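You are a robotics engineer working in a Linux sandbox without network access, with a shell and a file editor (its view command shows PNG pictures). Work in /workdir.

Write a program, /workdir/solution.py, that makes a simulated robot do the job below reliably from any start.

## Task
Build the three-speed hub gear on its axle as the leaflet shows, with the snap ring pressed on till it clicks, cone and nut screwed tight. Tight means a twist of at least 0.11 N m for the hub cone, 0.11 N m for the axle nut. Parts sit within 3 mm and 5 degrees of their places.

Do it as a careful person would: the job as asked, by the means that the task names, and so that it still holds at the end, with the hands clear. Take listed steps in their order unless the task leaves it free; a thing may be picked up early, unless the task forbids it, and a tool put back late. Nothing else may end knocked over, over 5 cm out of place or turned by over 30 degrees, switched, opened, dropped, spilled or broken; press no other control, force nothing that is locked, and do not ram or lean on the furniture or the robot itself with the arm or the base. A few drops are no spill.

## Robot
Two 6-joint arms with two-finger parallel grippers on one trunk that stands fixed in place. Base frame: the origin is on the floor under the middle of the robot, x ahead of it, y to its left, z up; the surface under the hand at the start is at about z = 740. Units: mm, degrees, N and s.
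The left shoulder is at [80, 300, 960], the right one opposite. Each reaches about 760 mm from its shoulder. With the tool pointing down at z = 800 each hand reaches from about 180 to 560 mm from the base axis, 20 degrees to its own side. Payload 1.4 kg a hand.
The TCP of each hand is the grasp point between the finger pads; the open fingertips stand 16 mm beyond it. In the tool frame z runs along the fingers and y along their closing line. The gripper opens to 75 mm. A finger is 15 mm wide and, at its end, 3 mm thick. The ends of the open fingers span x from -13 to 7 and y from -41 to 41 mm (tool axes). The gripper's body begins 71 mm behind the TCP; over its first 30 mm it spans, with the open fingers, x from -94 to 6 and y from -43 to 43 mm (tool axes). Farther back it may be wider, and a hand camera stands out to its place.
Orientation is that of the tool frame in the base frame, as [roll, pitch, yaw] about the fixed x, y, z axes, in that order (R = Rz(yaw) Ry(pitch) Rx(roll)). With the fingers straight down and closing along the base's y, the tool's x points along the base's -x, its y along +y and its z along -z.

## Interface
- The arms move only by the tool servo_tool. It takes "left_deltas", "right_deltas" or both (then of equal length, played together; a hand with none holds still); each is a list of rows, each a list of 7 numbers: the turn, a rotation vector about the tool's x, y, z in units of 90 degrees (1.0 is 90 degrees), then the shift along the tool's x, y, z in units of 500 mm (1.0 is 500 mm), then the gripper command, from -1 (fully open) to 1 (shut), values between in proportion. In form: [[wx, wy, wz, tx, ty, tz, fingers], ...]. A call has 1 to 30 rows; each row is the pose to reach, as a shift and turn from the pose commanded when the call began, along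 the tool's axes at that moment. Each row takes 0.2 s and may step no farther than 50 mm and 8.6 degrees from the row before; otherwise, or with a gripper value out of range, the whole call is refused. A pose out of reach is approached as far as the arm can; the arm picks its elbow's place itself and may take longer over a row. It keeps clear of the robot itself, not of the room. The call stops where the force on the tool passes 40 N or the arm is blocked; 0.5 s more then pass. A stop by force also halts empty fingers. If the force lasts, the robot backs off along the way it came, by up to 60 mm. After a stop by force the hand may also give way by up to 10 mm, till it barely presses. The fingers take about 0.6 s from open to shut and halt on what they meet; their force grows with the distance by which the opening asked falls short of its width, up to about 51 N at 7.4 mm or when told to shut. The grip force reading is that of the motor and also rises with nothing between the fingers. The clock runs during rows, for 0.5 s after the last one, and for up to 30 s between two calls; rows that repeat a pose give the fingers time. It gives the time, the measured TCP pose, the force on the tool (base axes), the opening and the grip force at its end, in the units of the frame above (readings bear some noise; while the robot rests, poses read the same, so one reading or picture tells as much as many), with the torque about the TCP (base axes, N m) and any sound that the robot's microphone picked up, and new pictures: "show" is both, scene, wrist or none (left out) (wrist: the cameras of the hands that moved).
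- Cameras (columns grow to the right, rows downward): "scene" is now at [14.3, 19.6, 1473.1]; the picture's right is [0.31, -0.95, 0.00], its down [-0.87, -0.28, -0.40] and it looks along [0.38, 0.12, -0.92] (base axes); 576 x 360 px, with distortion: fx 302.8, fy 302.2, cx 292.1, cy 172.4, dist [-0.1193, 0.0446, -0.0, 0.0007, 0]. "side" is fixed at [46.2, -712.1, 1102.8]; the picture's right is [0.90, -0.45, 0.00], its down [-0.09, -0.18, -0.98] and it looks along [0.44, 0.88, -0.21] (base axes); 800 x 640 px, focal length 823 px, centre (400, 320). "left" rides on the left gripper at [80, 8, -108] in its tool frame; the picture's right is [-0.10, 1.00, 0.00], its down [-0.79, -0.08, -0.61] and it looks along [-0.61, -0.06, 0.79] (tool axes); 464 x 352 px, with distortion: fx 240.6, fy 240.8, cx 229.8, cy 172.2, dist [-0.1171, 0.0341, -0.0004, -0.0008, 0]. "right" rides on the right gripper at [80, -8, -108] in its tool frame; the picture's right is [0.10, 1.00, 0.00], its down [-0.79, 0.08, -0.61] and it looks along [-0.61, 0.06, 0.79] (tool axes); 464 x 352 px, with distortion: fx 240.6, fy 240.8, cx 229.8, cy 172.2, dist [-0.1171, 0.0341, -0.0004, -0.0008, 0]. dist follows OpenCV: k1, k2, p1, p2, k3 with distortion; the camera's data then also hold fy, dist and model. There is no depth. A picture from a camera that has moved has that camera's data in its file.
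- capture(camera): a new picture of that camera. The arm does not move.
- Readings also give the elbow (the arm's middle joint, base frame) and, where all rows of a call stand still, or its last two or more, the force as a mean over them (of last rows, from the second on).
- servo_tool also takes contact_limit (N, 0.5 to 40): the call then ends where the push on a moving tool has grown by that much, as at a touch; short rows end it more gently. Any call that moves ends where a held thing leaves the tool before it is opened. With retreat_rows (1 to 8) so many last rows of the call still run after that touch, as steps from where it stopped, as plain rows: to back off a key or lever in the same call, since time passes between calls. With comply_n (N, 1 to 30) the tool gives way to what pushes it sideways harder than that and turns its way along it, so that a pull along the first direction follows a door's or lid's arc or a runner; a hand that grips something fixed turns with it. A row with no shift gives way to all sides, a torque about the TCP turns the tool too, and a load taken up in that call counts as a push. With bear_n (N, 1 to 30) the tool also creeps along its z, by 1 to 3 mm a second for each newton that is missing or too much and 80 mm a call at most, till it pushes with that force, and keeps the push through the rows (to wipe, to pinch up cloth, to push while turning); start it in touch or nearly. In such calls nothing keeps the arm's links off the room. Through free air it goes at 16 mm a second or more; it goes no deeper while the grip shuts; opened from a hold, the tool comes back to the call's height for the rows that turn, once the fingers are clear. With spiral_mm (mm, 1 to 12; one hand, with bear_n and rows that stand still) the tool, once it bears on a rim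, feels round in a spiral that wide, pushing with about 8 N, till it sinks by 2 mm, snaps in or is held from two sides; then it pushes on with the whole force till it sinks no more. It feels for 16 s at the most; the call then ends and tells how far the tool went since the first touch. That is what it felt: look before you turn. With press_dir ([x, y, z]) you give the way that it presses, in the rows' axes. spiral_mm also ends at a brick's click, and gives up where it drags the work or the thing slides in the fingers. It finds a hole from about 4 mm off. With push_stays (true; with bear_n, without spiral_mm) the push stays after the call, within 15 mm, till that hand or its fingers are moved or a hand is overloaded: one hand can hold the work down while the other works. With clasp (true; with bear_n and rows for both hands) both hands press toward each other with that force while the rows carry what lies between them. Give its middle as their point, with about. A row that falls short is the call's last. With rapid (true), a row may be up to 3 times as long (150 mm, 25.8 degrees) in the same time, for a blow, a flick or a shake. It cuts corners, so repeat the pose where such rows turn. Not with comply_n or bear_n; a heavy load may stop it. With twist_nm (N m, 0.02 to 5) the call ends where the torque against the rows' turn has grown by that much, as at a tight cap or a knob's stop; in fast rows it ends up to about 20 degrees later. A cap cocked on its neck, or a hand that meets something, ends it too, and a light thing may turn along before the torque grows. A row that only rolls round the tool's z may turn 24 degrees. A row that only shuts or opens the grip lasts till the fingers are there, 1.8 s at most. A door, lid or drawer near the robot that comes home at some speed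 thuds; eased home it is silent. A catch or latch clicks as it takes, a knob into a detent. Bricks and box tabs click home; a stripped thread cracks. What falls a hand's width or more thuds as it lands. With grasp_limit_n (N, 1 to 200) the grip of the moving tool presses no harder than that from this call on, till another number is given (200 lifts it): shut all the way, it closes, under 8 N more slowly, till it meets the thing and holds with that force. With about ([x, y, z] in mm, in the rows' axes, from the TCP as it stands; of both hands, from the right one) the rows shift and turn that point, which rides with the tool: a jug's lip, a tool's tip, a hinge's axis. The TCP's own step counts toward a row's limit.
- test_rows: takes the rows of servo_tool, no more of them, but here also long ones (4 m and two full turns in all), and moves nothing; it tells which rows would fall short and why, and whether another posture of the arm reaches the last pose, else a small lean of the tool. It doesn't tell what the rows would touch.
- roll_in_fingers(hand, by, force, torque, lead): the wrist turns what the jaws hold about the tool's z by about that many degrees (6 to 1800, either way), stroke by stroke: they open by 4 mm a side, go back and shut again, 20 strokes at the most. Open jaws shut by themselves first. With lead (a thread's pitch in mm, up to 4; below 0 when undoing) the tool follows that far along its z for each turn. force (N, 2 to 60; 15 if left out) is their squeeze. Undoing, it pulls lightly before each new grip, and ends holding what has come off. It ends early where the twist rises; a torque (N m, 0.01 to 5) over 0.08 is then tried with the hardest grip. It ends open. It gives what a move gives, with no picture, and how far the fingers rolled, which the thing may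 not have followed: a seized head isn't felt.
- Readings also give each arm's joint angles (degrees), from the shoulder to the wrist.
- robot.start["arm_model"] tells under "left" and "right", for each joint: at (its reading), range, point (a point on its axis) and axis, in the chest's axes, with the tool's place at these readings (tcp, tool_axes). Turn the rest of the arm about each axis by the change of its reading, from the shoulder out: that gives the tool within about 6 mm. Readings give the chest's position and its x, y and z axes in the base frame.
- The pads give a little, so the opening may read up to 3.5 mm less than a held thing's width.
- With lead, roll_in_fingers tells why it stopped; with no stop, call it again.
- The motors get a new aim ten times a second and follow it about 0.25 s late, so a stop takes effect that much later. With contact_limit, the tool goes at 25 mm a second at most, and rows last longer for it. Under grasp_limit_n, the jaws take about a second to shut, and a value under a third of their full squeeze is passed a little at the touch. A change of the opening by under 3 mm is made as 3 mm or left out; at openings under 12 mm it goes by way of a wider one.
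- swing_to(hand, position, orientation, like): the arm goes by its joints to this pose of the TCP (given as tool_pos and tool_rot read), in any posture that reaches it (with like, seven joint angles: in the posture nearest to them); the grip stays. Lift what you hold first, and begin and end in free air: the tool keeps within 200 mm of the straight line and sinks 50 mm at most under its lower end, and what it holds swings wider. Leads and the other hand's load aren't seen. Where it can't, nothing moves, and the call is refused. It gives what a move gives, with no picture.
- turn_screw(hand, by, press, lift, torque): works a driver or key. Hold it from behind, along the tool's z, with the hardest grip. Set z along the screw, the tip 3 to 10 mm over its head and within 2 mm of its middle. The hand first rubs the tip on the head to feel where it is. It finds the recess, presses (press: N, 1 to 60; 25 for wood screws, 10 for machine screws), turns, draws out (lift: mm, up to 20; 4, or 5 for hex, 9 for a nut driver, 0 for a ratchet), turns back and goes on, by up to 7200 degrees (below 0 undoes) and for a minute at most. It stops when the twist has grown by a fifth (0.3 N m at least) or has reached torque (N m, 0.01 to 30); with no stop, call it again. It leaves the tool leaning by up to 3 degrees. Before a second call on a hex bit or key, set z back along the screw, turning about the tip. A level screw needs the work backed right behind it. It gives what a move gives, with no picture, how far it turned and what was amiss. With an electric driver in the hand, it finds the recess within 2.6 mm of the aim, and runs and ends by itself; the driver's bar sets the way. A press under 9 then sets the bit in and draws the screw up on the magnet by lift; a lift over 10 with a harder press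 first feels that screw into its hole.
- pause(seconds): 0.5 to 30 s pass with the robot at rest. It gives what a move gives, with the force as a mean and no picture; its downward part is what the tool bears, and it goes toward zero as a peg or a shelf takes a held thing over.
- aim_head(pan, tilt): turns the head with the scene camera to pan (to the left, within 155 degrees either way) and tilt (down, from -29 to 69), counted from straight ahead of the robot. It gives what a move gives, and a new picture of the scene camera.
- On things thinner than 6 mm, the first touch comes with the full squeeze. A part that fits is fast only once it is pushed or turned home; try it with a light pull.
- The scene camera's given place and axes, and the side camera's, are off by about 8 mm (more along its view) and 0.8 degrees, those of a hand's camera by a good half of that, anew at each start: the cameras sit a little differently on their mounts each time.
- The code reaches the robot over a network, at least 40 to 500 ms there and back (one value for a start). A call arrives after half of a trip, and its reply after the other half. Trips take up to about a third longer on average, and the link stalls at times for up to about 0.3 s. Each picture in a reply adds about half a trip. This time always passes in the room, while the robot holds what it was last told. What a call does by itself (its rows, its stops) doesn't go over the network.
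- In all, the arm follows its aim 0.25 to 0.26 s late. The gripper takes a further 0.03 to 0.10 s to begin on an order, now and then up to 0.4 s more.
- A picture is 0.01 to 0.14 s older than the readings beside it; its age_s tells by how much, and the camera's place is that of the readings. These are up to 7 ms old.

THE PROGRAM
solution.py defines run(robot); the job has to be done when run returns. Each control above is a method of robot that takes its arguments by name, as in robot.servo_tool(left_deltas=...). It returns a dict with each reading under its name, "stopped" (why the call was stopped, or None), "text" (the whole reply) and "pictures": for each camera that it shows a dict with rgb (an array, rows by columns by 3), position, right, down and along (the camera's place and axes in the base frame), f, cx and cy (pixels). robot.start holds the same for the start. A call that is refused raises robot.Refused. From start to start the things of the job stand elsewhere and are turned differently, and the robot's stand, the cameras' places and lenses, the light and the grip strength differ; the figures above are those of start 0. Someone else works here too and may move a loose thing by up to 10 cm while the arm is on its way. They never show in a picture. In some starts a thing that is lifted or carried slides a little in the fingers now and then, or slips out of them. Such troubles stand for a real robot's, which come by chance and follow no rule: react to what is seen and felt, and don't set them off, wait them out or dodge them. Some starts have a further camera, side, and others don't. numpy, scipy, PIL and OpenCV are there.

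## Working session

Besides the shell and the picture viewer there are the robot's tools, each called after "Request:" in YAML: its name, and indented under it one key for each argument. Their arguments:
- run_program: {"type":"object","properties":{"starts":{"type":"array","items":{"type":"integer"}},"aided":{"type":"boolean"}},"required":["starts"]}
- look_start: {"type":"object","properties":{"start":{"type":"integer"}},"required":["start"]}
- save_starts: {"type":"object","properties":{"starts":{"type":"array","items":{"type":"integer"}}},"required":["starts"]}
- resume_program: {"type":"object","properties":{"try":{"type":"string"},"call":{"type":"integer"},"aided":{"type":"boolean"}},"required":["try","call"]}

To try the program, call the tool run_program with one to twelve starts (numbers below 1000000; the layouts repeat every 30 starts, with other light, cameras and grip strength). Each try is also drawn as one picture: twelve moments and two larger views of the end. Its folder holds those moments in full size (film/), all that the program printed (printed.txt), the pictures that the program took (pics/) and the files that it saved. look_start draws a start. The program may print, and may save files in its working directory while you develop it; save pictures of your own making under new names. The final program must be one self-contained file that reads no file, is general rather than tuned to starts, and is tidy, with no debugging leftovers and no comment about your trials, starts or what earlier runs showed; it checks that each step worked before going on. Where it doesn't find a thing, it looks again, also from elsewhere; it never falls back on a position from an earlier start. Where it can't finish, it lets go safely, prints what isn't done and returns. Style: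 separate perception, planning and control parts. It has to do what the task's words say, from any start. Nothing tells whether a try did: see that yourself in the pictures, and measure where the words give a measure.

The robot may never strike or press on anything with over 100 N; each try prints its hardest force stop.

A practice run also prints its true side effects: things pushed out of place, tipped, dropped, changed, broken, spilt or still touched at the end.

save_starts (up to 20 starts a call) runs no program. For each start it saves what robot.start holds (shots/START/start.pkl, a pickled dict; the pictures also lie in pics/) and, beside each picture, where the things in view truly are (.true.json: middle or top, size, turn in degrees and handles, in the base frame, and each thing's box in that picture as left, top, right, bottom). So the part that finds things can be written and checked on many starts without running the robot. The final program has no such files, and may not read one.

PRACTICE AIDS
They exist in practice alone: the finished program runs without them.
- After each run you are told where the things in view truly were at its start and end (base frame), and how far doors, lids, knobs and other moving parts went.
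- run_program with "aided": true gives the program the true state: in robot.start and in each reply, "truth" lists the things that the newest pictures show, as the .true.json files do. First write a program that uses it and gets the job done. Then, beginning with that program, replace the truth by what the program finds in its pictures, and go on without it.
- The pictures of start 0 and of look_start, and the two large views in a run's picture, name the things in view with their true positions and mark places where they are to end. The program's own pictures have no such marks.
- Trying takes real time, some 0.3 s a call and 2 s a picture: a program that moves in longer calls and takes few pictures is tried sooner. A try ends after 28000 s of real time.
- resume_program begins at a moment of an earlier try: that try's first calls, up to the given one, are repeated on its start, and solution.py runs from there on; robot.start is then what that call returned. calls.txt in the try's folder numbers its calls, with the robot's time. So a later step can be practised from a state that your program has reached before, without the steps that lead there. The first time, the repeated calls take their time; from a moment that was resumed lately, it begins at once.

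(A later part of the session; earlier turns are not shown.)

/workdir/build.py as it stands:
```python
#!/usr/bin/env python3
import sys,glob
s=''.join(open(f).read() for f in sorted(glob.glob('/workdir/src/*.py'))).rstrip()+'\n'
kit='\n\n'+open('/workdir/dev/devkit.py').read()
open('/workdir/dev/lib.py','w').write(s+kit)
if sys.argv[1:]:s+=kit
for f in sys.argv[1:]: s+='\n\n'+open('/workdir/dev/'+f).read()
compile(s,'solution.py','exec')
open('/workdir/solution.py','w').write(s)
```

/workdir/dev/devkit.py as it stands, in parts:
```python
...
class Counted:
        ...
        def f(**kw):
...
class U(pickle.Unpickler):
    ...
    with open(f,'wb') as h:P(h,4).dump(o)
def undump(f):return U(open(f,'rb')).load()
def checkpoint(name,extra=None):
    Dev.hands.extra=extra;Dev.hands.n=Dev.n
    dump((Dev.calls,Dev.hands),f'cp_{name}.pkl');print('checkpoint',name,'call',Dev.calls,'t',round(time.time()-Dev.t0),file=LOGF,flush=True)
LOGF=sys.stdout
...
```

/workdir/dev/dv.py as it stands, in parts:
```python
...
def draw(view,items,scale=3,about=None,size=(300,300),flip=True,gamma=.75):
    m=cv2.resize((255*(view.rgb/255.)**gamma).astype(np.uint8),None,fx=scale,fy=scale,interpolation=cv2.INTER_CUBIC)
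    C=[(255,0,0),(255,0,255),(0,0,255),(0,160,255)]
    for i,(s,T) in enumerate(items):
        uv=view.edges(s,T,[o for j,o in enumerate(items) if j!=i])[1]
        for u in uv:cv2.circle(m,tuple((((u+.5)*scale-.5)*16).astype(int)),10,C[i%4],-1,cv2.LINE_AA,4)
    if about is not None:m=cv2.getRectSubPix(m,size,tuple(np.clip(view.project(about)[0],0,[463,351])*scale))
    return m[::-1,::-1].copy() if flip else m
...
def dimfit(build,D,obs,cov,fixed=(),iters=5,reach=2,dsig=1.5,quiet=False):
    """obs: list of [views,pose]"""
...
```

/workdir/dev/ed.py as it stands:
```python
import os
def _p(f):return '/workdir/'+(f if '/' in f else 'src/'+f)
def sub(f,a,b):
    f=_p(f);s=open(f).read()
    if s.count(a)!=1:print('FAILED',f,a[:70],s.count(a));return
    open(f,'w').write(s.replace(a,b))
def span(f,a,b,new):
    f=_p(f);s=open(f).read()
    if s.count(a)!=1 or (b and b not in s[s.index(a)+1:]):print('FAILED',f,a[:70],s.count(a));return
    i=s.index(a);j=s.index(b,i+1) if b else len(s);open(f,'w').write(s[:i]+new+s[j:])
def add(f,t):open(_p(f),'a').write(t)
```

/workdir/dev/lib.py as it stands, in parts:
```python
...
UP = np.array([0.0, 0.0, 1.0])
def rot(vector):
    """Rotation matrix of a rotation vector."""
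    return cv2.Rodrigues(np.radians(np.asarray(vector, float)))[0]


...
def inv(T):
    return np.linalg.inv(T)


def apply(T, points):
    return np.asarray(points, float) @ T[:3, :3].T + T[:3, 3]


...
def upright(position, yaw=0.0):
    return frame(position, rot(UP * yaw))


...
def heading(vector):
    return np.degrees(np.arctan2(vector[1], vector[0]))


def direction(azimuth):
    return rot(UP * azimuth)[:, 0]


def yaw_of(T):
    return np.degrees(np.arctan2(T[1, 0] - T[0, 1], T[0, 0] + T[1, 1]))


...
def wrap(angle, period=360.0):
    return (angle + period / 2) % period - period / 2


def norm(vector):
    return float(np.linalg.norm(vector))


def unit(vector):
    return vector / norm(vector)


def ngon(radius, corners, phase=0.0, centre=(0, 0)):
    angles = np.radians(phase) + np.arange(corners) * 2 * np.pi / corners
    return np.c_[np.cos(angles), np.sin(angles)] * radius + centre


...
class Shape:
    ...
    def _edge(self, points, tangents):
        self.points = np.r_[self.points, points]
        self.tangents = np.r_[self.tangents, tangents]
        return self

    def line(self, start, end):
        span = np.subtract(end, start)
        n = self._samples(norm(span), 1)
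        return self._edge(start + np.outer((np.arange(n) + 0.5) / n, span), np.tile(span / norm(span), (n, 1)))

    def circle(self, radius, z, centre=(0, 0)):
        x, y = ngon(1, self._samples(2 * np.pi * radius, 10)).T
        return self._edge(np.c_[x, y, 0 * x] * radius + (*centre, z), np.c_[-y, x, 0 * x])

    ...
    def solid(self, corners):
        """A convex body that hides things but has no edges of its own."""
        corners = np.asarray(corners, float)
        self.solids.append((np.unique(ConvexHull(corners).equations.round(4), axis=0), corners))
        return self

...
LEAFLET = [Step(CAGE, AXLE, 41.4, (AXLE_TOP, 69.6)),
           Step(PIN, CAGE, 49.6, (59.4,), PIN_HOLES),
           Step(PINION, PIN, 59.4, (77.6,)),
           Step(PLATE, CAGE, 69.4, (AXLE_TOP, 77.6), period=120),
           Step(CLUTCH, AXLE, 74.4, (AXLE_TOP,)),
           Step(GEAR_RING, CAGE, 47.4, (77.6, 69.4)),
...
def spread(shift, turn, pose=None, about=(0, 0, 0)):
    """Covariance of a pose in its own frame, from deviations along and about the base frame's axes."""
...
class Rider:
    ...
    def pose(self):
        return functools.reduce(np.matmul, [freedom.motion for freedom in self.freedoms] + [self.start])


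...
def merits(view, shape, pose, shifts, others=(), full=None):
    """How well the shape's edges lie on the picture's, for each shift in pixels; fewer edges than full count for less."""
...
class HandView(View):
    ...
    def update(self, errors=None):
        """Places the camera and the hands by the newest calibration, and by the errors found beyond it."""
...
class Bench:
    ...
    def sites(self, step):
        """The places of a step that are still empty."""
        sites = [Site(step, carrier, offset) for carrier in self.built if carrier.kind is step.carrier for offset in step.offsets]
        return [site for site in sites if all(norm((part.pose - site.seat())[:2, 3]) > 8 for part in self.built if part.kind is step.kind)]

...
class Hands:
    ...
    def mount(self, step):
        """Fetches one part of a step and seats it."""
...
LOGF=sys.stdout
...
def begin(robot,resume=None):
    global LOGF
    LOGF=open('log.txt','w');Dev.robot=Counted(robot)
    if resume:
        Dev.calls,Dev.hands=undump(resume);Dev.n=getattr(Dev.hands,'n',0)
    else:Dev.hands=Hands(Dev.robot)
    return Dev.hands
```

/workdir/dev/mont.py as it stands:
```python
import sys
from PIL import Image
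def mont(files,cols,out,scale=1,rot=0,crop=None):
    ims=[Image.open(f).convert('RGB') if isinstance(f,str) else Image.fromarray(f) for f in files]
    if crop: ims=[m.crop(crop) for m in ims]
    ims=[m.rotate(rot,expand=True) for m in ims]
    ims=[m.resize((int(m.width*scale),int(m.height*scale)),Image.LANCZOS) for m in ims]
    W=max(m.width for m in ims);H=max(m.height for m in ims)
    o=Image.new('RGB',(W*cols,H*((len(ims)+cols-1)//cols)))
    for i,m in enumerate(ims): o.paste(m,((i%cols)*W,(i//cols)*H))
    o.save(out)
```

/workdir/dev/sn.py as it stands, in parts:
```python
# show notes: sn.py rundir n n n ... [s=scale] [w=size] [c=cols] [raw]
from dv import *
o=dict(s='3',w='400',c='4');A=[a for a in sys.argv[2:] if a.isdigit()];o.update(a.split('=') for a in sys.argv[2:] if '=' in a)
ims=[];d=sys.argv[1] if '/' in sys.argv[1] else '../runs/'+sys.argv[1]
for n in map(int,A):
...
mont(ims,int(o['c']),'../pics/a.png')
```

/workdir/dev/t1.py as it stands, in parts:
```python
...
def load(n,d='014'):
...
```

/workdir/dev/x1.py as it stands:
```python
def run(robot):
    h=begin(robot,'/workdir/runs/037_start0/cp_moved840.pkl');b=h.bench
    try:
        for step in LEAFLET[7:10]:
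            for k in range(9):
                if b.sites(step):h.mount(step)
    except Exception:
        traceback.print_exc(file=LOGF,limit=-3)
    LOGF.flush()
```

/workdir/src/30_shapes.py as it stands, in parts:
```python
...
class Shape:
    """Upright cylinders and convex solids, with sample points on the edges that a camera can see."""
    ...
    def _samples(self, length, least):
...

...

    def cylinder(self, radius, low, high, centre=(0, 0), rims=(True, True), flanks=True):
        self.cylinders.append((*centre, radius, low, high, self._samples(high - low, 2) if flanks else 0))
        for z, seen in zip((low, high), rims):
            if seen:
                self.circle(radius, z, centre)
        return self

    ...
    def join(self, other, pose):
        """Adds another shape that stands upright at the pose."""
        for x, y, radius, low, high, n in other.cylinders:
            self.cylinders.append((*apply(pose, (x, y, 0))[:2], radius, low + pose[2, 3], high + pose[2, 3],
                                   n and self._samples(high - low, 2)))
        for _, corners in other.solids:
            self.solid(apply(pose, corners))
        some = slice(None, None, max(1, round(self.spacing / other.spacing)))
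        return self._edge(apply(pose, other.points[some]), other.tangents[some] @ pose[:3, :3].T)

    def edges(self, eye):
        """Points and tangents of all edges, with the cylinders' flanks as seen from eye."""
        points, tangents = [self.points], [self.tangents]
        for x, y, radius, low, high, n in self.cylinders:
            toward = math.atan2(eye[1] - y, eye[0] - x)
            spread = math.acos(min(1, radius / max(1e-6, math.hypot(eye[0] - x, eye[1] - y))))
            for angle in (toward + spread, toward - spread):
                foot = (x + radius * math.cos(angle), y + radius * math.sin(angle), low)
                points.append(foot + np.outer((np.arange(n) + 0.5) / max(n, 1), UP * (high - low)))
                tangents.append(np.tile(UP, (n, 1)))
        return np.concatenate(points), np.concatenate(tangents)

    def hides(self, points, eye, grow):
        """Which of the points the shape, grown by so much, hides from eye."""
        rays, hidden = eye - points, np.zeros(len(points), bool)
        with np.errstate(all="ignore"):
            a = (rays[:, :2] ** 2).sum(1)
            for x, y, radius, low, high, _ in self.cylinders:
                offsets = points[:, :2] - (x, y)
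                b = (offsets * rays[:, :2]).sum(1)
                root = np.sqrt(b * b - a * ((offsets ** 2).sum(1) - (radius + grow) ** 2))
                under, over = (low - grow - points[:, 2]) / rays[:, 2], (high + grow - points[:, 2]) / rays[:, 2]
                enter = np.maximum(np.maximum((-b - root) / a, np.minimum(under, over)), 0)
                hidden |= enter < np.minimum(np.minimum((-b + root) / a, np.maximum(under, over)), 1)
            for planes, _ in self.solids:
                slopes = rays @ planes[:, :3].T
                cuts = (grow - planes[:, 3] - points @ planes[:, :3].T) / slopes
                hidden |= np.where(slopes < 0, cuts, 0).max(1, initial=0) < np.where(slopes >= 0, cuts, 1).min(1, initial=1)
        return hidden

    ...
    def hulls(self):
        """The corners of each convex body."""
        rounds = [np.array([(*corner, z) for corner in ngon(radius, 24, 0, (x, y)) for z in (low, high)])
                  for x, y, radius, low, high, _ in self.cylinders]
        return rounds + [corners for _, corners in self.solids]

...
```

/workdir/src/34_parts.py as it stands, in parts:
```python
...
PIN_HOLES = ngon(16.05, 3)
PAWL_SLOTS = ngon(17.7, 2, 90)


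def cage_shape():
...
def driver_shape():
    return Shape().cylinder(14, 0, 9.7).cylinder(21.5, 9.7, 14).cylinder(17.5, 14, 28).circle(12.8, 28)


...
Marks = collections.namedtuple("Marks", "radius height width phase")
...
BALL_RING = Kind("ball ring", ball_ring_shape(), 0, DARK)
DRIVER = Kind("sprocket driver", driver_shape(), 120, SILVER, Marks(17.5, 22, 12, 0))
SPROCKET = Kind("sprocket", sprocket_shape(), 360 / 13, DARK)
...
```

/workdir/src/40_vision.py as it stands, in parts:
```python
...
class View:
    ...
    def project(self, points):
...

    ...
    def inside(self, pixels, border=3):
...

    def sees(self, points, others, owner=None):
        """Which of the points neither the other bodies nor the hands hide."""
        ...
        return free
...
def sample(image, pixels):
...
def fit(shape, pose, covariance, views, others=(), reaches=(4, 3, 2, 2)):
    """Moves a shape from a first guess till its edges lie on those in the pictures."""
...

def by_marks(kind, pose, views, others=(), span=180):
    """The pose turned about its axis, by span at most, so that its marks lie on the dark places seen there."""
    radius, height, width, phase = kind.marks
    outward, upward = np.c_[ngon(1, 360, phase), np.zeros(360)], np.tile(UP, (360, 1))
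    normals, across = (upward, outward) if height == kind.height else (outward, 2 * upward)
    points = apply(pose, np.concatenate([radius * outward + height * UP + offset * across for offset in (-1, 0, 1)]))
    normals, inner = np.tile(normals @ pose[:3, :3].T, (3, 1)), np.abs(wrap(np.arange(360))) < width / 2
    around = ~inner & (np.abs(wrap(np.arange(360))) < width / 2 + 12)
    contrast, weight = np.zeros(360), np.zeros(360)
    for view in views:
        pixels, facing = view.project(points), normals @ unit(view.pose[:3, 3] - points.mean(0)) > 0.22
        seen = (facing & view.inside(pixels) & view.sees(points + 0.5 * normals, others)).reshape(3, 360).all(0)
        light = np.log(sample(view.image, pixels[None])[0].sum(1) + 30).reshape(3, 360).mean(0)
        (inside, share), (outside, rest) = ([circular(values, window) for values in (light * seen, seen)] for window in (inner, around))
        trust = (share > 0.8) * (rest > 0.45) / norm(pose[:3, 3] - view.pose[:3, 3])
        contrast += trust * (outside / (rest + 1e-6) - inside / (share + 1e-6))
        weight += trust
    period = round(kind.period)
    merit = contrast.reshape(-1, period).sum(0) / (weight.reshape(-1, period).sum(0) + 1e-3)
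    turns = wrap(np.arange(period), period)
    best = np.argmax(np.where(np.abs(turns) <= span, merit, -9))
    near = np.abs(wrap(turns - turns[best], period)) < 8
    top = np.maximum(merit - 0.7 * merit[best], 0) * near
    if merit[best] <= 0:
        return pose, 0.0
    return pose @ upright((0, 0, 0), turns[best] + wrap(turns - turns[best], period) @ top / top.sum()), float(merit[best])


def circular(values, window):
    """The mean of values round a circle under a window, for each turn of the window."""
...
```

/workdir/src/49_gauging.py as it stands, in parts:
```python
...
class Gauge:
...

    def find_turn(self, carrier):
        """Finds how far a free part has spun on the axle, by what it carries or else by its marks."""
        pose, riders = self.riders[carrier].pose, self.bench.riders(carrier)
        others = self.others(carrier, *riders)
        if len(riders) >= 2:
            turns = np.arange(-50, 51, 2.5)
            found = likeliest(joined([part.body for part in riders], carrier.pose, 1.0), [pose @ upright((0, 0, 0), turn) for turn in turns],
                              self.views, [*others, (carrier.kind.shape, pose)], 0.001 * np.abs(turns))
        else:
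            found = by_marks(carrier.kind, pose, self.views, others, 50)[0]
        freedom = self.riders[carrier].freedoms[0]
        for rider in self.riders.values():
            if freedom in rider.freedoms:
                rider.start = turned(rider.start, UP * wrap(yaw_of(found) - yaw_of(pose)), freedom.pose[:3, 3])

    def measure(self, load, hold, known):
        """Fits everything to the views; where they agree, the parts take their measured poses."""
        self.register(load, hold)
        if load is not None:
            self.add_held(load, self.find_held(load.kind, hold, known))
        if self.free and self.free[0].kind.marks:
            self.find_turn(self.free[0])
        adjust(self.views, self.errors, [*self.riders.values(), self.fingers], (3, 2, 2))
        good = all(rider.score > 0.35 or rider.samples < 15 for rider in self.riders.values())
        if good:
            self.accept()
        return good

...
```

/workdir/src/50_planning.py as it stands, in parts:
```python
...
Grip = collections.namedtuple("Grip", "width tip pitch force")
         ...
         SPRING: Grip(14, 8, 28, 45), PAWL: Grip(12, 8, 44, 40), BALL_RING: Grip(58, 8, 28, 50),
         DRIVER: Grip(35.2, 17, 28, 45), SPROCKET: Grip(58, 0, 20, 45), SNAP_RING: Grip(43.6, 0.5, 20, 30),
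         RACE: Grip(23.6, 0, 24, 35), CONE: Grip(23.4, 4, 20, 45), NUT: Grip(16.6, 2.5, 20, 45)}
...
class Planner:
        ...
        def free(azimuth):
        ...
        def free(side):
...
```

```bash
cd /workdir && ls runs/043_start0 | head -50; tail -60 runs/043_start0/log.txt | cut -c1-220
```

```text
calls.txt
cp_built13.pkl
cp_built14.pkl
cp_built15.pkl
cp_moved873.pkl
cp_over13.pkl
cp_over14.pkl
cp_over15.pkl
film
film.png
g109.pkl
g110.pkl
g111.pkl
g112.pkl
g113.pkl
g114.pkl
g115.pkl
g119.pkl
g120.pkl
g121.pkl
g122.pkl
g127.pkl
g128.pkl
g129.pkl
g130.pkl
g131.pkl
log.txt
moves.txt
n103.pkl
n104.pkl
n105.pkl
n106.pkl
n107.pkl
n108.pkl
n109.pkl
n110.pkl
n111.pkl
n112.pkl
n113.pkl
n114.pkl
n115.pkl
n116.pkl
n117.pkl
n118.pkl
n119.pkl
n120.pkl
n121.pkl
n122.pkl
n123.pkl
n124.pkl
   c923 ENTER pawl 87.4 [-0.3 -0.5 -3. ] [0.7, -0.6, 1.6]
[111 c926] gauge pawl 0.49 [-17.7   3.6  83.2] tilt [-0.1 -0.3] yaw 76.2 | [0.65 0.61 0.49] 0.88 [11.  -0.1 21.4] [ -0.4  -0.4  47.3 -70.9]
[112 c930] gauge pawl 0.39 [-17.9  -6.3  91.6] tilt [ 1.  -0.4] yaw 108.9 | [0.59 0.66 0.39] 0.81 [11.  -0.  21.1] [  0.4  -1.5  47.9 -89.2]
   c931 lined [-0.5 -0.5 -0.6]
   c932 ENTER pawl 87.4 [ 1.4 -1.   0.2] [-4.7, 1.4, 8.9]
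[113 c936] gauge pawl 0.48 [-20.1  -1.6  91.5] tilt [-0.1 -0.2] yaw 90.4 | [0.65 0.66 0.48] 0.85 [10.9  0.  20.4] [  0.3  -1.5  47.6 -91.1]
   c937 lined [ 1.2  0.5 -0.6]
   c938 lined [-0.3  0.2 -0.7]
   c939 ENTER pawl 87.4 [-0.7  0.1 -3.1] [0.0, 0.2, 0.5]
[114 c942] gauge pawl 0.45 [-18.2  -1.9  85.2] tilt [0.3 0.2] yaw 88.7 | [0.66 0.61 0.45] 0.85 [10.7  0.1 19.8] [  0.1  -1.7  48.  -90. ]
   c943 SEAT pawl [ 0.5 -0.2  1.2] [-2.8, 0.7, 5.7]
[115 c949] gauge pawl 0.5 [-16.9  -0.9  81.5] tilt [0.8 0.4] yaw 89.4 | [0.66 0.58 0.5 ] 0.85  [  0.4  -1.3  47.9 -90.8]
checkpoint built13 call 950 t 119
   c950 way ball ring left 28.0 6.0 1.8
[116 c961] locate ball ring 0.7 [131.9  57.1  -2.1] tilt [-0.2  0. ] yaw 0.0 [0.7]
   c961 closing in [ 0.3 -1.2 43.5]
[117 c966] locate ball ring 0.7 [132.8  54.2  -2. ] tilt [ 0.3 -0.1] yaw 0.2 [0.7]
   c966 closing in [-0.8  2.6 15. ]
[118 c969] locate ball ring 0.7 [132.8  54.5  -2.1] tilt [ 0.4 -0.1] yaw 0.3 [0.7]
   c969 closing in [-0.2 -0.  -0. ]
   c970 gripped 57.5 58
[119 c981] gauge ball ring 0.71 [  0.2  -3.3 159.5] tilt [-0.2  0.3] yaw -16.2 | [0.66 0.59 0.71] 0.8 [ 8.1 -0.1 23.7] [  0.4  -1.6  48.1 -90.7]
   c981 hold [ 8.1 -0.1 23.7] [ 8.3  0.  24.4]
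checkpoint over14 call 981 t 136
[120 c985] gauge ball ring 0.68 [-0.9  0.5 98.2] tilt [-0.2  0.1] yaw -16.6 | [0.65 0.61 0.68] 0.72 [ 8.1 -0.  23.4] [  0.5  -1.2  48.1 -91.9]
   c986 lined [-1.4 -0.3 -0.9]
   c987 lined [-1.5 -0.7 -2.3]
   c988 lined [-0.4  0.6  0.1]
   c989 ENTER ball ring 95.4 [-1.8  0.7 -4. ] [0.6, 0.5, -1.2]
[121 c992] gauge ball ring 0.62 [ 0.7  0.6 91. ] tilt [-0.1 -0.4] yaw -16.2 | [0.65 0.61 0.62] 0.69 [ 8.1  0.  23.6] [  0.4  -1.   48.1 -91.9]
   c994 SEAT ball ring [0.  0.6 0.3] [-0.1, -0.3, 3.9]
[122 c1000] gauge ball ring 0.77 [ 1.7 -0.9 82.4] tilt [-0.6  0.4] yaw -16.2 | [0.65 0.77] 0.93 
checkpoint built14 call 1001 t 156
   c1001 way sprocket driver left 38.0 -20.4 -2.4
[123 c1012] locate sprocket driver 0.59 [154.6 -61.9  -2.3] tilt [0.  0.4] yaw 39.3 [0.59]
   c1012 closing in [ 4.1 -2.7 45.6]
[124 c1018] locate sprocket driver 0.55 [153.7 -64.2  -2.9] tilt [-0.   0.8] yaw 33.2 [0.55]
   c1018 closing in [-2.4  3.3 16.1]
[125 c1021] locate sprocket driver 0.52 [153.6 -64.8  -3. ] tilt [-0.1  1. ] yaw 31.6 [0.52]
   c1021 closing in [-0.3  2.4  2.2]
[126 c1024] locate sprocket driver 0.5 [153.9 -64.9  -3.2] tilt [-0.2  1. ] yaw 32.3 [0.5]
   c1024 closing in [0.5 1.9 1.4]
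   c1025 gripped 33.8 35.2
[127 c1036] gauge sprocket driver 0.48 [ -2.3   1.2 157.5] tilt [ 2.4 -0. ] yaw 53.2 | [0.63 0.77 0.48] 0.9 [16.5 -0.3 30.7] [  1.7  -0.9  82.6 -16.2]
   c1036 hold [16.5 -0.3 30.7] [14.6  0.  31.1]
checkpoint over15 call 1036 t 177
   c1037 lined [-3.2  0.7 -2.3]
   c1038 lined [-3.  -0.1 -2. ]
   c1039 lined [-1.1 -0.  -0.8]
   c1040 lined [-1.4 -0.6 -2.3]
   c1041 lined [-0.8 -0.2 -0.4]
   c1042 ENTER sprocket driver 146.7 [-1.3  0.6 -2.7] [-0.4, -1.4, 0.4]
[128 c1045] gauge sprocket driver 0.51 [  0.9   0.2 143.3] tilt [ 0.7 -1.6] yaw 46.4 | [0.67 0.77 0.51] 0.93 [15.9 -0.1 30.6] [  1.6  -0.8  82.5 -16.2]
[129 c1049] gauge sprocket driver 0.53 [  1.   -0.2 107.7] tilt [-1.7  0.7] yaw 48.3 | [0.7  0.81 0.53] 0.77 [15.2 -0.1 30.5] [  1.7  -0.8  82.6 -16.2]
   c1050 lined [-0.8  0.2  0.1]
   c1051 ENTER sprocket driver 101.4 [-0.6  0.1 -2. ] [0.4, 0.7, 1.0]
[130 c1054] gauge sprocket driver 0.54 [ 0.7  0.3 98.3] tilt [ 1.2 -1.4] yaw 49.3 | [0.69 0.79 0.54] 0.85 [16.3 -0.  30.4] [  1.5  -0.7  82.4 -16.2]
   c1055 SEAT sprocket driver [0.2 0.9 0.5] [0.8, -0.3, 2.7]
[131 c1061] gauge sprocket driver 0.58 [ 1.  -0.4 91.4] tilt [-0.3  0.3] yaw 48.6 | [0.72 0.58] 0.9 
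checkpoint built15 call 1062 t 206
```

```bash
cd /workdir/dev && rm -f ../pics/a.png && python sn.py 043_start0 123 126 127 131 s=4 w=420 raw
```

```text
(no output)
```

View /workdir/pics/a.png

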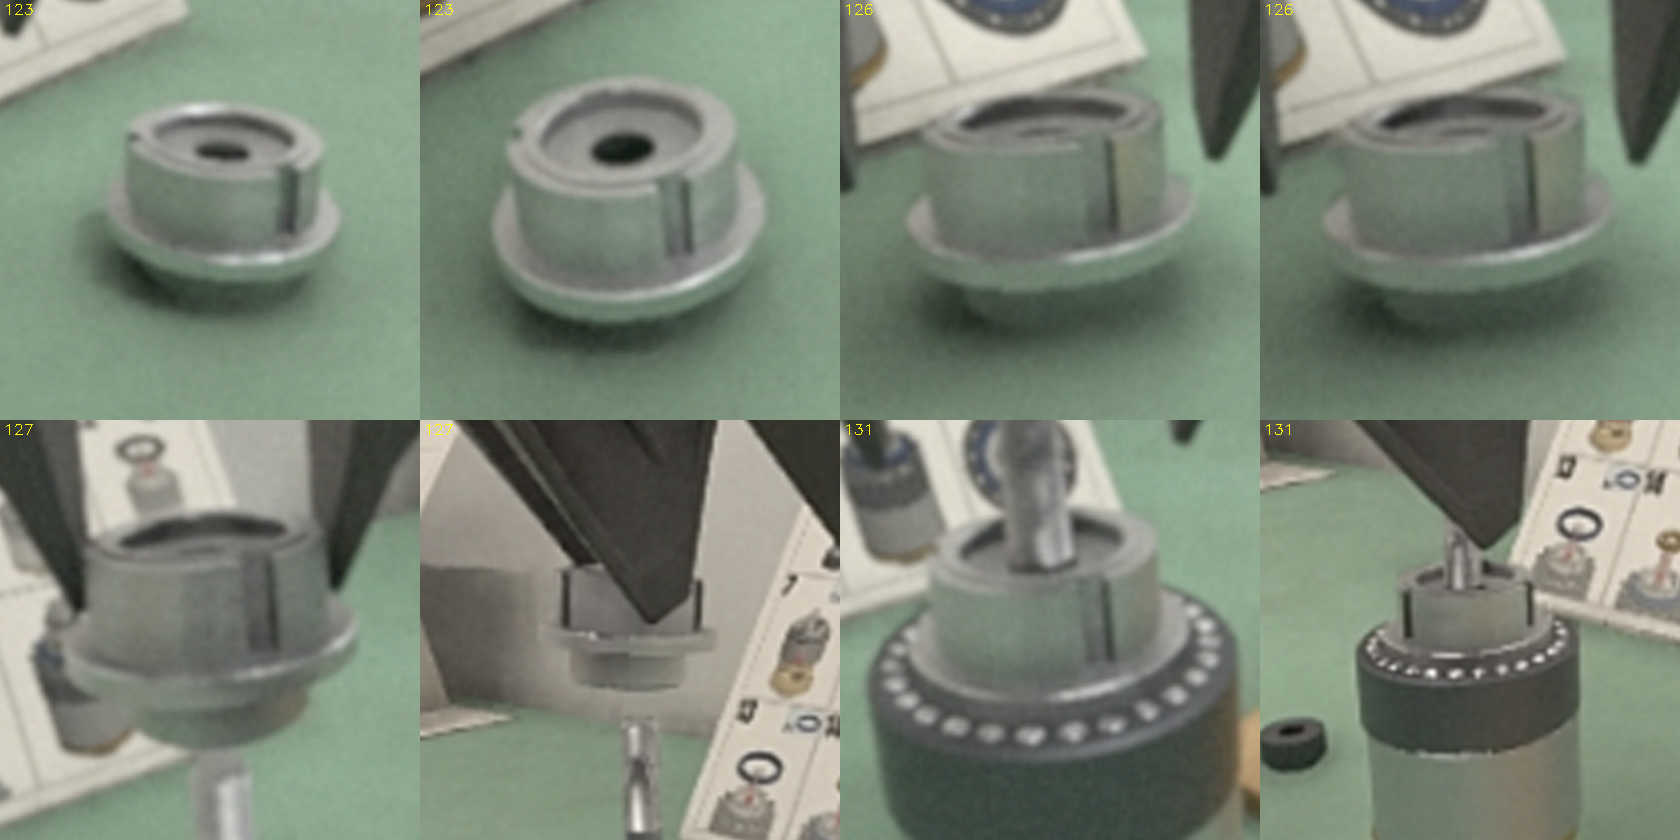

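```bash
cd /workdir/dev && cat > /tmp/e.py <<'EOF'
from ed import *
sub('30_shapes.py','''    def cylinder(self, radius, low, high, centre=(0, 0), rims=(True, True), flanks=True):
        self.cylinders.append((*centre, radius, low, high, self._samples(high - low, 2) if flanks else 0))
''','''    def cylinder(self, radius, low, high, centre=(0, 0), rims=(True, True), flanks=True, core=None):
        """A cylinder; of one that has grooves, only the core hides things."""
        self.cylinders.append((*centre, radius, low, high, self._samples(high - low, 2) if flanks else 0, core or radius))
''')
sub('30_shapes.py','''        for x, y, radius, low, high, n in other.cylinders:
            self.cylinders.append((*apply(pose, (x, y, 0))[:2], radius, low + pose[2, 3], high + pose[2, 3],
                                   n and self._samples(high - low, 2)))
''','''        for x, y, radius, low, high, n, core in other.cylinders:
            self.cylinder(radius, low + pose[2, 3], high + pose[2, 3], apply(pose, (x, y, 0))[:2], (False, False), n > 0, core)
''')
sub('30_shapes.py','for x, y, radius, low, high, n in self.cylinders:\n            toward','for x, y, radius, low, high, n, _ in self.cylinders:\n            toward')
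sub('30_shapes.py','for x, y, radius, low, high, _ in self.cylinders:\n                offsets','for x, y, _, low, high, _, radius in self.cylinders:\n                offsets')
sub('30_shapes.py','for x, y, radius, low, high, _ in self.cylinders]','for x, y, radius, low, high, *_ in self.cylinders]')
sub('dev/devkit.py','''def undump(f):return U(open(f,'rb')).load()''','''def undump(f):return U(open(f,'rb')).load()
def _setstate(s,d):
    s.__dict__.update(d);s.cylinders=[c if len(c)==7 else (*c,c[2]) for c in s.cylinders]
Shape.__setstate__=_setstate''')
EOF
PYTHONPATH=. python /tmp/e.py; cd .. && ./build.py x1.py && cd dev && cat t4.py | head -30; ls ../runs/033_start0 | head -30
```

```text
from dv import *
ims=[]
def pawl(g):
    half=np.array([(g.l-g.a,-g.w),(g.l,g.c-g.w),(g.l,g.w)])
    return Shape(1).prism(np.r_[half,-half],0,g.H)
def driver(g): return Shape().cylinder(g.a,0,g.f0).cylinder(g.R,g.f0,g.f1).cylinder(g.r,g.f1,g.H).circle(g.c,g.H).circle(g.b,g.d)
def driver(g):
    s=Shape().cylinder(g.a,0,g.f0).cylinder(g.R,g.f0,g.f1).cylinder(g.r,g.f1,g.H).circle(g.c,g.H);return s
K={PAWL:(pawl,dict(l=6,w=2.5,c=2.5,a=3,H=14),('H',)),DRIVER:(driver,dict(a=14.3,f0=10,R=21.5,f1=14,r=17.6,H=28,c=12.7),('R','H')),
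   CONE:(lambda g:Shape(1).cylinder(g.r,0,g.f,rims=(1,0)).cylinder(g.R,g.f,g.H).circle(g.b,g.H),dict(R=11.5,H=13,b=4.5,r=9,f=3),()),BALL_RING:(lambda g:tube(g.R,g.H,g.b),dict(R=29,H=20,b=16),('R',)),
   NUT:(lambda g:Shape(1).prism(ngon(g.R,6),0,g.H).circle(g.b,g.H),dict(R=9.6,H=8.8,b=4.8),('H',))}
for part,V in undump('../runs/033_start0/close.pkl'):
    if part.kind not in K or not V:continue
    b,D,fixed=K[part.kind];sh=b(type('d',(),D));obs=[];c=part.pose
    for v in V:
        best=max(((match(v,sh,T,14,step=1),T) for T in [c@upright((0,0,0),y) for y in (np.arange(-40,41,8) if part.kind.period else [0])]),key=lambda x:x[0][1])
        T=slid(v,best[1],best[0][0]);obs.append([[v],fit(sh,T,spread((3,3,1),(.5,.5,5)),[v]).pose])
    print(part.kind.name,end=' ');D,obs,sh=dimfit(b,D,obs,spread((3,3,3 if part.kind in(DRIVER,BALL_RING) else .5),(.5,.5,5)),fixed,8,2.5)
    print([round(yaw_of(o[1])) for o in obs],np.array([o[1][:3,3] for o in obs]).std(0))
    for o in obs:ims.append(draw(o[0][0],[(sh,o[1])],7 if part.kind is PAWL else 2.5 if part.kind.radius>25 else 3.2 if part.kind.radius>15 else 6,apply(o[1],[0,0,D['H']/2]),(300,300),gamma=.7))
mont(ims,6,'../pics/a.png')
#['name'],tuple(t['size'])) for n in range(6) for t in truth(n)})
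calls.txt
close.pkl
film
film.png
log.txt
moves.txt
pics
printed.txt
solution.py
```

```bash
cd /workdir/dev && cat > t10.py <<'EOF'
from dv import *
def grooves(g):
    s=Shape(1)
    c=np.array([(math.sqrt(g.r**2-g.w**2),-g.w),(g.d,-g.w),(g.d,g.w),(math.sqrt(g.r**2-g.w**2),g.w)])
    for t in (0,120,240):
        P=c@rot(UP*t)[:2,:2].T
        for p in P:s.line(np.r_[p,g.f1+.5],np.r_[p,g.H-.5])
    return s
def driver(g):
    s=Shape().cylinder(g.a,0,g.f0).cylinder(g.R,g.f0,g.f1).cylinder(g.r,g.f1,g.H,core=g.d-.1).circle(g.c,g.H)
    a=math.degrees(math.asin(g.w/g.r))
    for t in (0,120,240):
        P=np.r_[[(g.d-1,g.w)],[direction(x)[:2]*g.r for x in np.linspace(a,120-a,9)],[rot(UP*120)[:2,:2]@(g.d-1,-g.w)]]@rot(UP*t)[:2,:2].T
        s.solid([(*p,z) for p in P for z in (g.f1,g.H)])
    gr=grooves(g);s._edge(gr.points,gr.tangents)
    return s
D=dict(a=14,f0=9.7,R=21.5,f1=14,r=17.5,H=28,c=12.8,d=15.7,w=2.3)
ns=lambda d:type('d',(),d)
obs=[];seen=set()
sh=driver(ns(D));gr=grooves(ns(D))
for n in (123,124,126,127,128,129,130,131):
    tag,kind,pose,views,bodies=undump(f'../runs/043_start0/n{n:03d}.pkl')
    T=np.arange(-60,60,2.)
    m=np.array([[merits(v,gr,pose@upright((0,0,0),t),np.zeros((1,2)),[(sh,pose@upright((0,0,0),t))][:0]+bodies+[(Shape().cylinder(15.5,0,28),pose)],20)[0] for t in T] for v in views])
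    k=m.sum(0).argmax();print(n,round(yaw_of(pose),1),'->',round(yaw_of(pose)+T[k],1),[round(yaw_of(pose)+T[x.argmax()]) for x in m],m.max(1),np.sort(m.sum(0)[np.abs(wrap(T-T[k],120))>12])[-1].round(2),m.sum(0)[k].round(2))
    for v in views[-2:]:obs.append([[v],pose@upright((0,0,0),T[k])])
D,obs,sh=dimfit(driver,D,obs,spread((2,2,2),(.7,.7,5)),('R',),8,2)
print([round(yaw_of(o[1]),1) for o in obs])
mont([draw(o[0][0],[(sh,o[1])],5,apply(o[1],[0,0,14]),(400,400),gamma=.7) for o in obs[:2]+obs[4:8]+obs[-2:]],4,'../pics/a.png')
EOF
rm -f ../pics/a.png; python t10.py
```

```text
123 39.3 -> 49.3 [49, 51] [0.28 0.28] 0.34 0.57
124 33.2 -> 35.2 [37, 27, 51] [0.41 0.23 0.22] 0.53 0.59
126 32.3 -> 34.3 [36, 26, 50, 52, 34] [0.39 0.19 0.2  0.21 0.21] 0.84 0.91
127 53.2 -> 51.2 [51, 49] [0.29 0.49] 0.46 0.76
128 46.4 -> 50.4 [50, 46] [0.37 0.47] 0.43 0.6
129 48.3 -> 50.3 [50, 46] [0.43 0.47] 0.48 0.8
130 49.3 -> 49.3 [49, 29] [0.36 0.4 ] 0.38 0.68
131 48.6 -> 48.6 [65, 47] [0.13 0.46] 0.39 0.56
rms 0.34 score 0.6 dict(a=13.77,f0=9.72,R=21.50,f1=13.15,r=17.58,H=27.29,c=12.29,d=14.40,w=2.39)
[np.float64(35.0), np.float64(50.1), np.float64(44.0), np.float64(34.2), np.float64(34.2), np.float64(34.6), np.float64(50.5), np.float64(47.5), np.float64(51.0), np.float64(46.2), np.float64(50.4), np.float64(46.7), np.float64(48.5), np.float64(46.4), np.float64(49.1), np.float64(46.4)]
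```

View /workdir/pics/a.png

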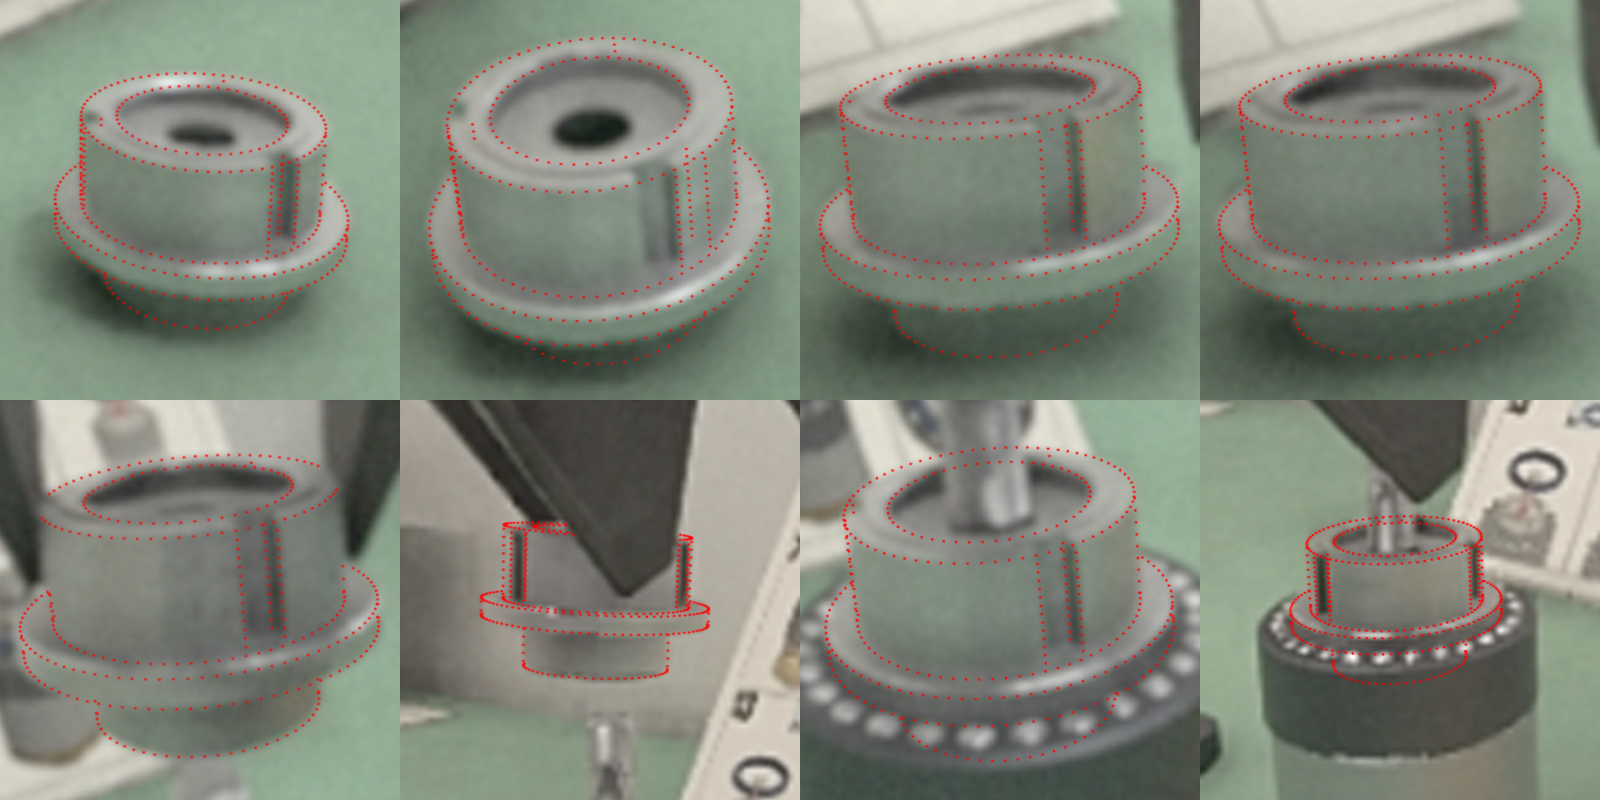

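```bash
cd /workdir/dev && cat > /tmp/e.py <<'EOF'
from ed import *
# undo the core option
sub('30_shapes.py','''    def cylinder(self, radius, low, high, centre=(0, 0), rims=(True, True), flanks=True, core=None):
        """A cylinder; of one that has grooves, only the core hides things."""
        self.cylinders.append((*centre, radius, low, high, self._samples(high - low, 2) if flanks else 0, core or radius))
''','''    def cylinder(self, radius, low, high, centre=(0, 0), rims=(True, True), flanks=True):
        self.cylinders.append((*centre, radius, low, high, self._samples(high - low, 2) if flanks else 0))
''')
sub('30_shapes.py','n, core in other.cylinders','n in other.cylinders')
sub('30_shapes.py','(False, False), n > 0, core)','(False, False), n > 0)')
sub('30_shapes.py','for x, y, radius, low, high, n, _ in self.cylinders:\n            toward','for x, y, radius, low, high, n in self.cylinders:\n            toward')
sub('30_shapes.py','for x, y, _, low, high, _, radius in self.cylinders:\n                offsets','for x, y, radius, low, high, _ in self.cylinders:\n                offsets')
sub('30_shapes.py','for x, y, radius, low, high, *_ in self.cylinders]','for x, y, radius, low, high, _ in self.cylinders]')
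span('dev/devkit.py','def _setstate','def checkpoint','')
span('40_vision.py','def by_marks','    period = round(kind.period)','''def mark_points(kind, eye):
    """Three points for each degree round a part that look dark from eye if a mark is there, and which of them face it."""
    radius, height, _, phase = kind.marks
    outward = np.c_[ngon(1, 360, phase), np.zeros(360)]
    if height == kind.height:
        return [(radius + offset) * outward + height * UP for offset in (-1, 0, 1)], np.full(360, unit(eye - height * UP)[2] > 0.22)
    along, toward = np.cross(UP, outward), direction(heading(eye))
    far_walls = radius * outward - GROOVE_WIDTH / 2 * np.sign(along @ toward)[:, None] * along
    return [far_walls + (height + offset) * UP for offset in (-2, 0, 2)], outward @ toward > 0.22


def by_marks(kind, pose, views, others=(), span=180):
    """The pose turned about its axis, by span at most, so that its marks lie on the dark places seen there."""
    inner = np.abs(wrap(np.arange(360))) < kind.marks.width / 2
    around = ~inner & (np.abs(wrap(np.arange(360))) < kind.marks.width / 2 + 12)
    contrast, weight = np.zeros(360), np.zeros(360)
    for view in views:
        points, facing = mark_points(kind, apply(inv(pose), view.pose[:3, 3]))
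        points = apply(pose, np.concatenate(points))
        pixels = view.project(points)
        seen = facing & (view.inside(pixels) & view.sees(points + 0.5 * UP, others)).reshape(3, 360).all(0)
        light = np.log(sample(view.image, pixels[None])[0].sum(1) + 30).reshape(3, 360).mean(0)
        (inside, share), (outside, rest) = ([circular(values, window) for values in (light * seen, seen)] for window in (inner, around))
        trust = (share > 0.8) * (rest > 0.45) / norm(pose[:3, 3] - view.pose[:3, 3])
        contrast += trust * (outside / (rest + 1e-6) - inside / (share + 1e-6))
        weight += trust
''')
sub('34_parts.py','Shape().cylinder(14, 0, 9.7).cylinder(21.5, 9.7, 14).cylinder(17.5, 14, 28).circle(12.8, 28)','Shape().cylinder(13.8, 0, 9.7).cylinder(21.5, 9.7, 13.3).cylinder(17.55, 13.3, 27.5).circle(12.4, 27.5)')
sub('34_parts.py','Marks(17.5, 22, 12, 0)','Marks(16.8, 23, 5, 0)')
sub('34_parts.py','PAWL_SLOTS = ngon(17.7, 2, 90)\n','PAWL_SLOTS = ngon(17.7, 2, 90)\nGROOVE_WIDTH = 4.6\n')
sub('49_gauging.py','def find_turn(self, carrier):','def find_turn(self, carrier, span):')
sub('49_gauging.py','''        if len(riders) >= 2:
            turns = np.arange(-50, 51, 2.5)''','''        if len(riders) * carrier.kind.period >= 180:
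            turns = np.arange(-span, span + 1, 2.5)''')
sub('49_gauging.py','self.views, others, 50)[0]','self.views, others, span)[0]')
sub('49_gauging.py','self.find_turn(self.free[0])','self.find_turn(self.free[0], 10 if known else 50)')
sub('50_planning.py','SPROCKET: Grip(58, 0, 20, 45)','SPROCKET: Grip(58, -2, 20, 45)')
EOF
PYTHONPATH=. python /tmp/e.py; cd .. && ./build.py x1.py && cd dev && cat > t10.py <<'EOF'
from dv import *
for n in (123,124,126,127,128,129,130,131):
    tag,kind,pose,views,bodies=undump(f'../runs/043_start0/n{n:03d}.pkl')
    o=[]
    for v in views:
        v.slack=.01;f=fit(kind.shape,pose,spread((2,2,2),(.5,.5,1)),[v],bodies);T,m=by_marks(kind,f.pose,[v],bodies);o.append((round(float(yaw_of(T)),1),round(m,2),round(f.score,2)))
    T,m=by_marks(kind,pose,views,bodies)
    print(n,round(yaw_of(T),1),round(m,2),o)
for n in range(109,116):
    g,a=undump(f'../runs/043_start0/g{n:03d}.pkl');print(n,g.measure(*a),round(yaw_of(g.free[0].pose),1))
EOF
python t10.py
```

```text
123 32.8 0.13 [(30.7, 0.22, 0.63), (32.5, 0.21, 0.7)]
124 29.8 0.11 [(30.7, 0.22, 0.63), (32.5, 0.21, 0.69), (32.5, 0.22, 0.59)]
126 32.5 0.17 [(30.8, 0.22, 0.64), (32.5, 0.21, 0.7), (32.5, 0.22, 0.58), (32.6, 0.21, 0.51), (32.8, 0.25, 0.53)]
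127 51.6 0.18 [(49.7, 0.21, 0.47), (52.9, 0.18, 0.63)]
128 48.1 0.13 [(49.2, 0.19, 0.43), (44.1, 0.15, 0.59)]
129 47.9 0.15 [(48.2, 0.19, 0.45), (46.7, 0.11, 0.6)]
130 48.5 0.18 [(46.5, 0.2, 0.46), (49.6, 0.15, 0.65)]
131 47.7 0.21 [(47.3, 0.21, 0.6), (46.7, 0.18, 0.55)]
109 True -103.7
110 True -103.6
111 True -102.8
112 True -89.5
113 True -91.4
114 True -92.6
115 True -90.6
```

```bash
cd /workdir
cat > dev/x1.py <<'EOF'
def run(robot):
    h=begin(robot,'/workdir/runs/043_start0/cp_built15.pkl');b=h.bench
    try:
        for step in LEAFLET[10:11]:
            for k in range(9):
                if b.sites(step):h.mount(step)
    except Exception:
        traceback.print_exc(file=LOGF,limit=-3)
    LOGF.flush()
EOF
./build.py x1.py
```

```text
(no output)
```

Request:
resume_program:
  try: "043_start0"
  call: 1062

```text
start 0: the program ran to its end; ended at 1736 s after 58 calls; force stops 0; side effects: none; picture: runs/044_start0/film.png
truly, at the start (base frame, mm): planet cage middle [369.0, 134.0, 749.0], turned -79.0 degrees; pinion pin middle [384.0, -37.0, 764.0], turned -88.0 degrees; planet pinion middle [455.0, 141.0, 745.0], turned 22.0 degrees; pinion pin middle [385.0, -77.0, 764.0], turned -88.0 degrees; planet pinion middle [498.0, 298.0, 745.0], turned 144.0 degrees; pinion pin middle [387.0, -117.0, 764.0], turned -88.0 degrees; planet pinion middle [307.0, 232.0, 745.0], turned 96.0 degrees; cage plate middle [441.0, -50.0, 762.0], turned -48.0 degrees; sliding clutch middle [444.0, 341.0, 749.0], turned 67.0 degrees; gear ring middle [308.0, 426.0, 760.0], turned -89.0 degrees; clutch spring middle [626.0, -198.0, 749.0], turned -124.0 degrees; pawl middle [251.0, -50.0, 747.0], turned -121.0 degrees; pawl middle [488.0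, 14.0, 742.0], turned 155.0 degrees; ball ring middle [590.0, 136.0, 750.0], turned -142.0 degrees; sprocket driver middle [613.0, 18.0, 754.0], turned 65.0 degrees; sprocket middle [464.0, -134.0, 762.0], turned -78.0 degrees
truly, at the end (base frame, mm): planet cage middle [458.0, 79.0, 791.0], turned 159.0 degrees; sliding clutch middle [458.0, 79.0, 824.0], turned 35.0 degrees; gear ring middle [459.0, 79.0, 808.0], turned 90.0 degrees; clutch spring middle [458.0, 80.0, 843.0], turned -79.0 degrees; pawl middle [476.0, 79.0, 829.0], turned 90.0 degrees; pawl middle [441.0, 79.0, 829.0], turned -90.0 degrees; ball ring middle [459.0, 79.0, 832.0], turned -157.0 degrees; sprocket driver middle [459.0, 80.0, 846.0], turned 78.0 degrees; sprocket middle [459.0, 80.0, 849.0], turned -44.0 degrees; hub ball race middle [435.0, -215.0, 762.0], turned -88.0 degrees; snap ring middle [498.0, -216.0, 762.0], turned -88.0 degrees; hub cone middle [511.0, 229.0, 747.0], turned -62.0 degrees; axle nut middle [367.0, 323.0, 744.0], turned 162.0 degrees; hub parts board middle [449.0, -130.0, 752.0], turned -88.0 degrees; hub leaflet middle [795.0, 85.0, 873.0], turned -92.0 degrees
truly, parts that move: brown carton right bottom flap turns from 90 (shut) to 0 (open) degrees: -0 at the start, -0 to -0 on the way, -0 at the end
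```

```bash
cd /workdir && cut -c1-200 runs/044_start0/log.txt; cd dev; rm -f ../pics/a.png; python sn.py 044_start0 $(ls ../runs/044_start0/n*.pkl | sed 's/.*n\([0-9]*\).pkl/\1/' | tail -4) s=4 w=400
```

```text
   c1062 way sprocket right 23.0 -17.6 -1.5
[132 c1073] locate sprocket 0.76 [   0.2 -215.1   19.8] tilt [ 0.4 -0.1] yaw 10.9 [0.76]
   c1073 closing in [ 0.1 -0.5 43.4]
[133 c1078] locate sprocket 0.74 [  -0.3 -214.9   20.2] tilt [ 0.5 -0. ] yaw 10.8 [0.74]
   c1078 closing in [ 1.3 -0.1 15.1]
[134 c1081] locate sprocket 0.73 [   0.7 -214.7   19.4] tilt [ 0.4 -0.1] yaw 10.3 [0.73]
   c1081 closing in [-0.1 -0.2 -1.9]
[135 c1084] locate sprocket 0.72 [   0.3 -214.8   19.7] tilt [0.1 0.1] yaw 10.3 [0.72]
   c1084 closing in [ 1.5  0.6 -0.6]
   c1085 gripped 56.1 58
[136 c1097] gauge sprocket 0.53 [  0.5   1.3 159.9] tilt [0.4 0.8] yaw 49.5 | [0.7  0.71 0.53] 0.76 [ 4.1 -0.  13.5] [ 1.4 -0.1 91.7 47.1]
   c1097 hold [ 4.1 -0.  13.5] [ 3.4  0.  15.5]
checkpoint over16 call 1097 t 235
[137 c1101] gauge sprocket 0.58 [  1.5  -0.6 122.6] tilt [0.1 0.1] yaw 47.5 | [0.7  0.6  0.58] 0.8 [ 4.1  0.  13.6] [ 1.6 -0.2 91.8 44.5]
   c1102 lined [ 0.7 -1.2 -0.1]
   c1103 lined [ 2.6 -0.4  4.6]
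   c1104 lined [-0.8  0.4 -2.9]
   c1105 lined [-1.   0.3  0.1]
   c1106 lined [0.2 0.5 1.9]
   c1107 lined [0.3 0.2 1.2]
   c1108 ENTER sprocket 119.4 [-0.2 -0.3 -3.9] [0.7, 2.1, 2.5]
[138 c1111] gauge sprocket 0.6 [  1.9  -0.1 116.4] tilt [-0.4 -0.3] yaw 44.3 | [0.7  0.58 0.6 ] 0.68 [ 4.   0.  13.6] [ 1.7 -0.2 91.8 44.5]
   c1113 SEAT sprocket [-0.2 -0.5 -1.2] [1.5, 2.4, 7.4]
[139 c1119] gauge sprocket 0.7 [  1.7  -0.2 105.1] tilt [0.5 0.1] yaw 45.0 | [0.68 0.62 0.7 ] 0.9  [ 1.7 -0.2 91.7 45. ]
checkpoint built16 call 1120 t 266
```

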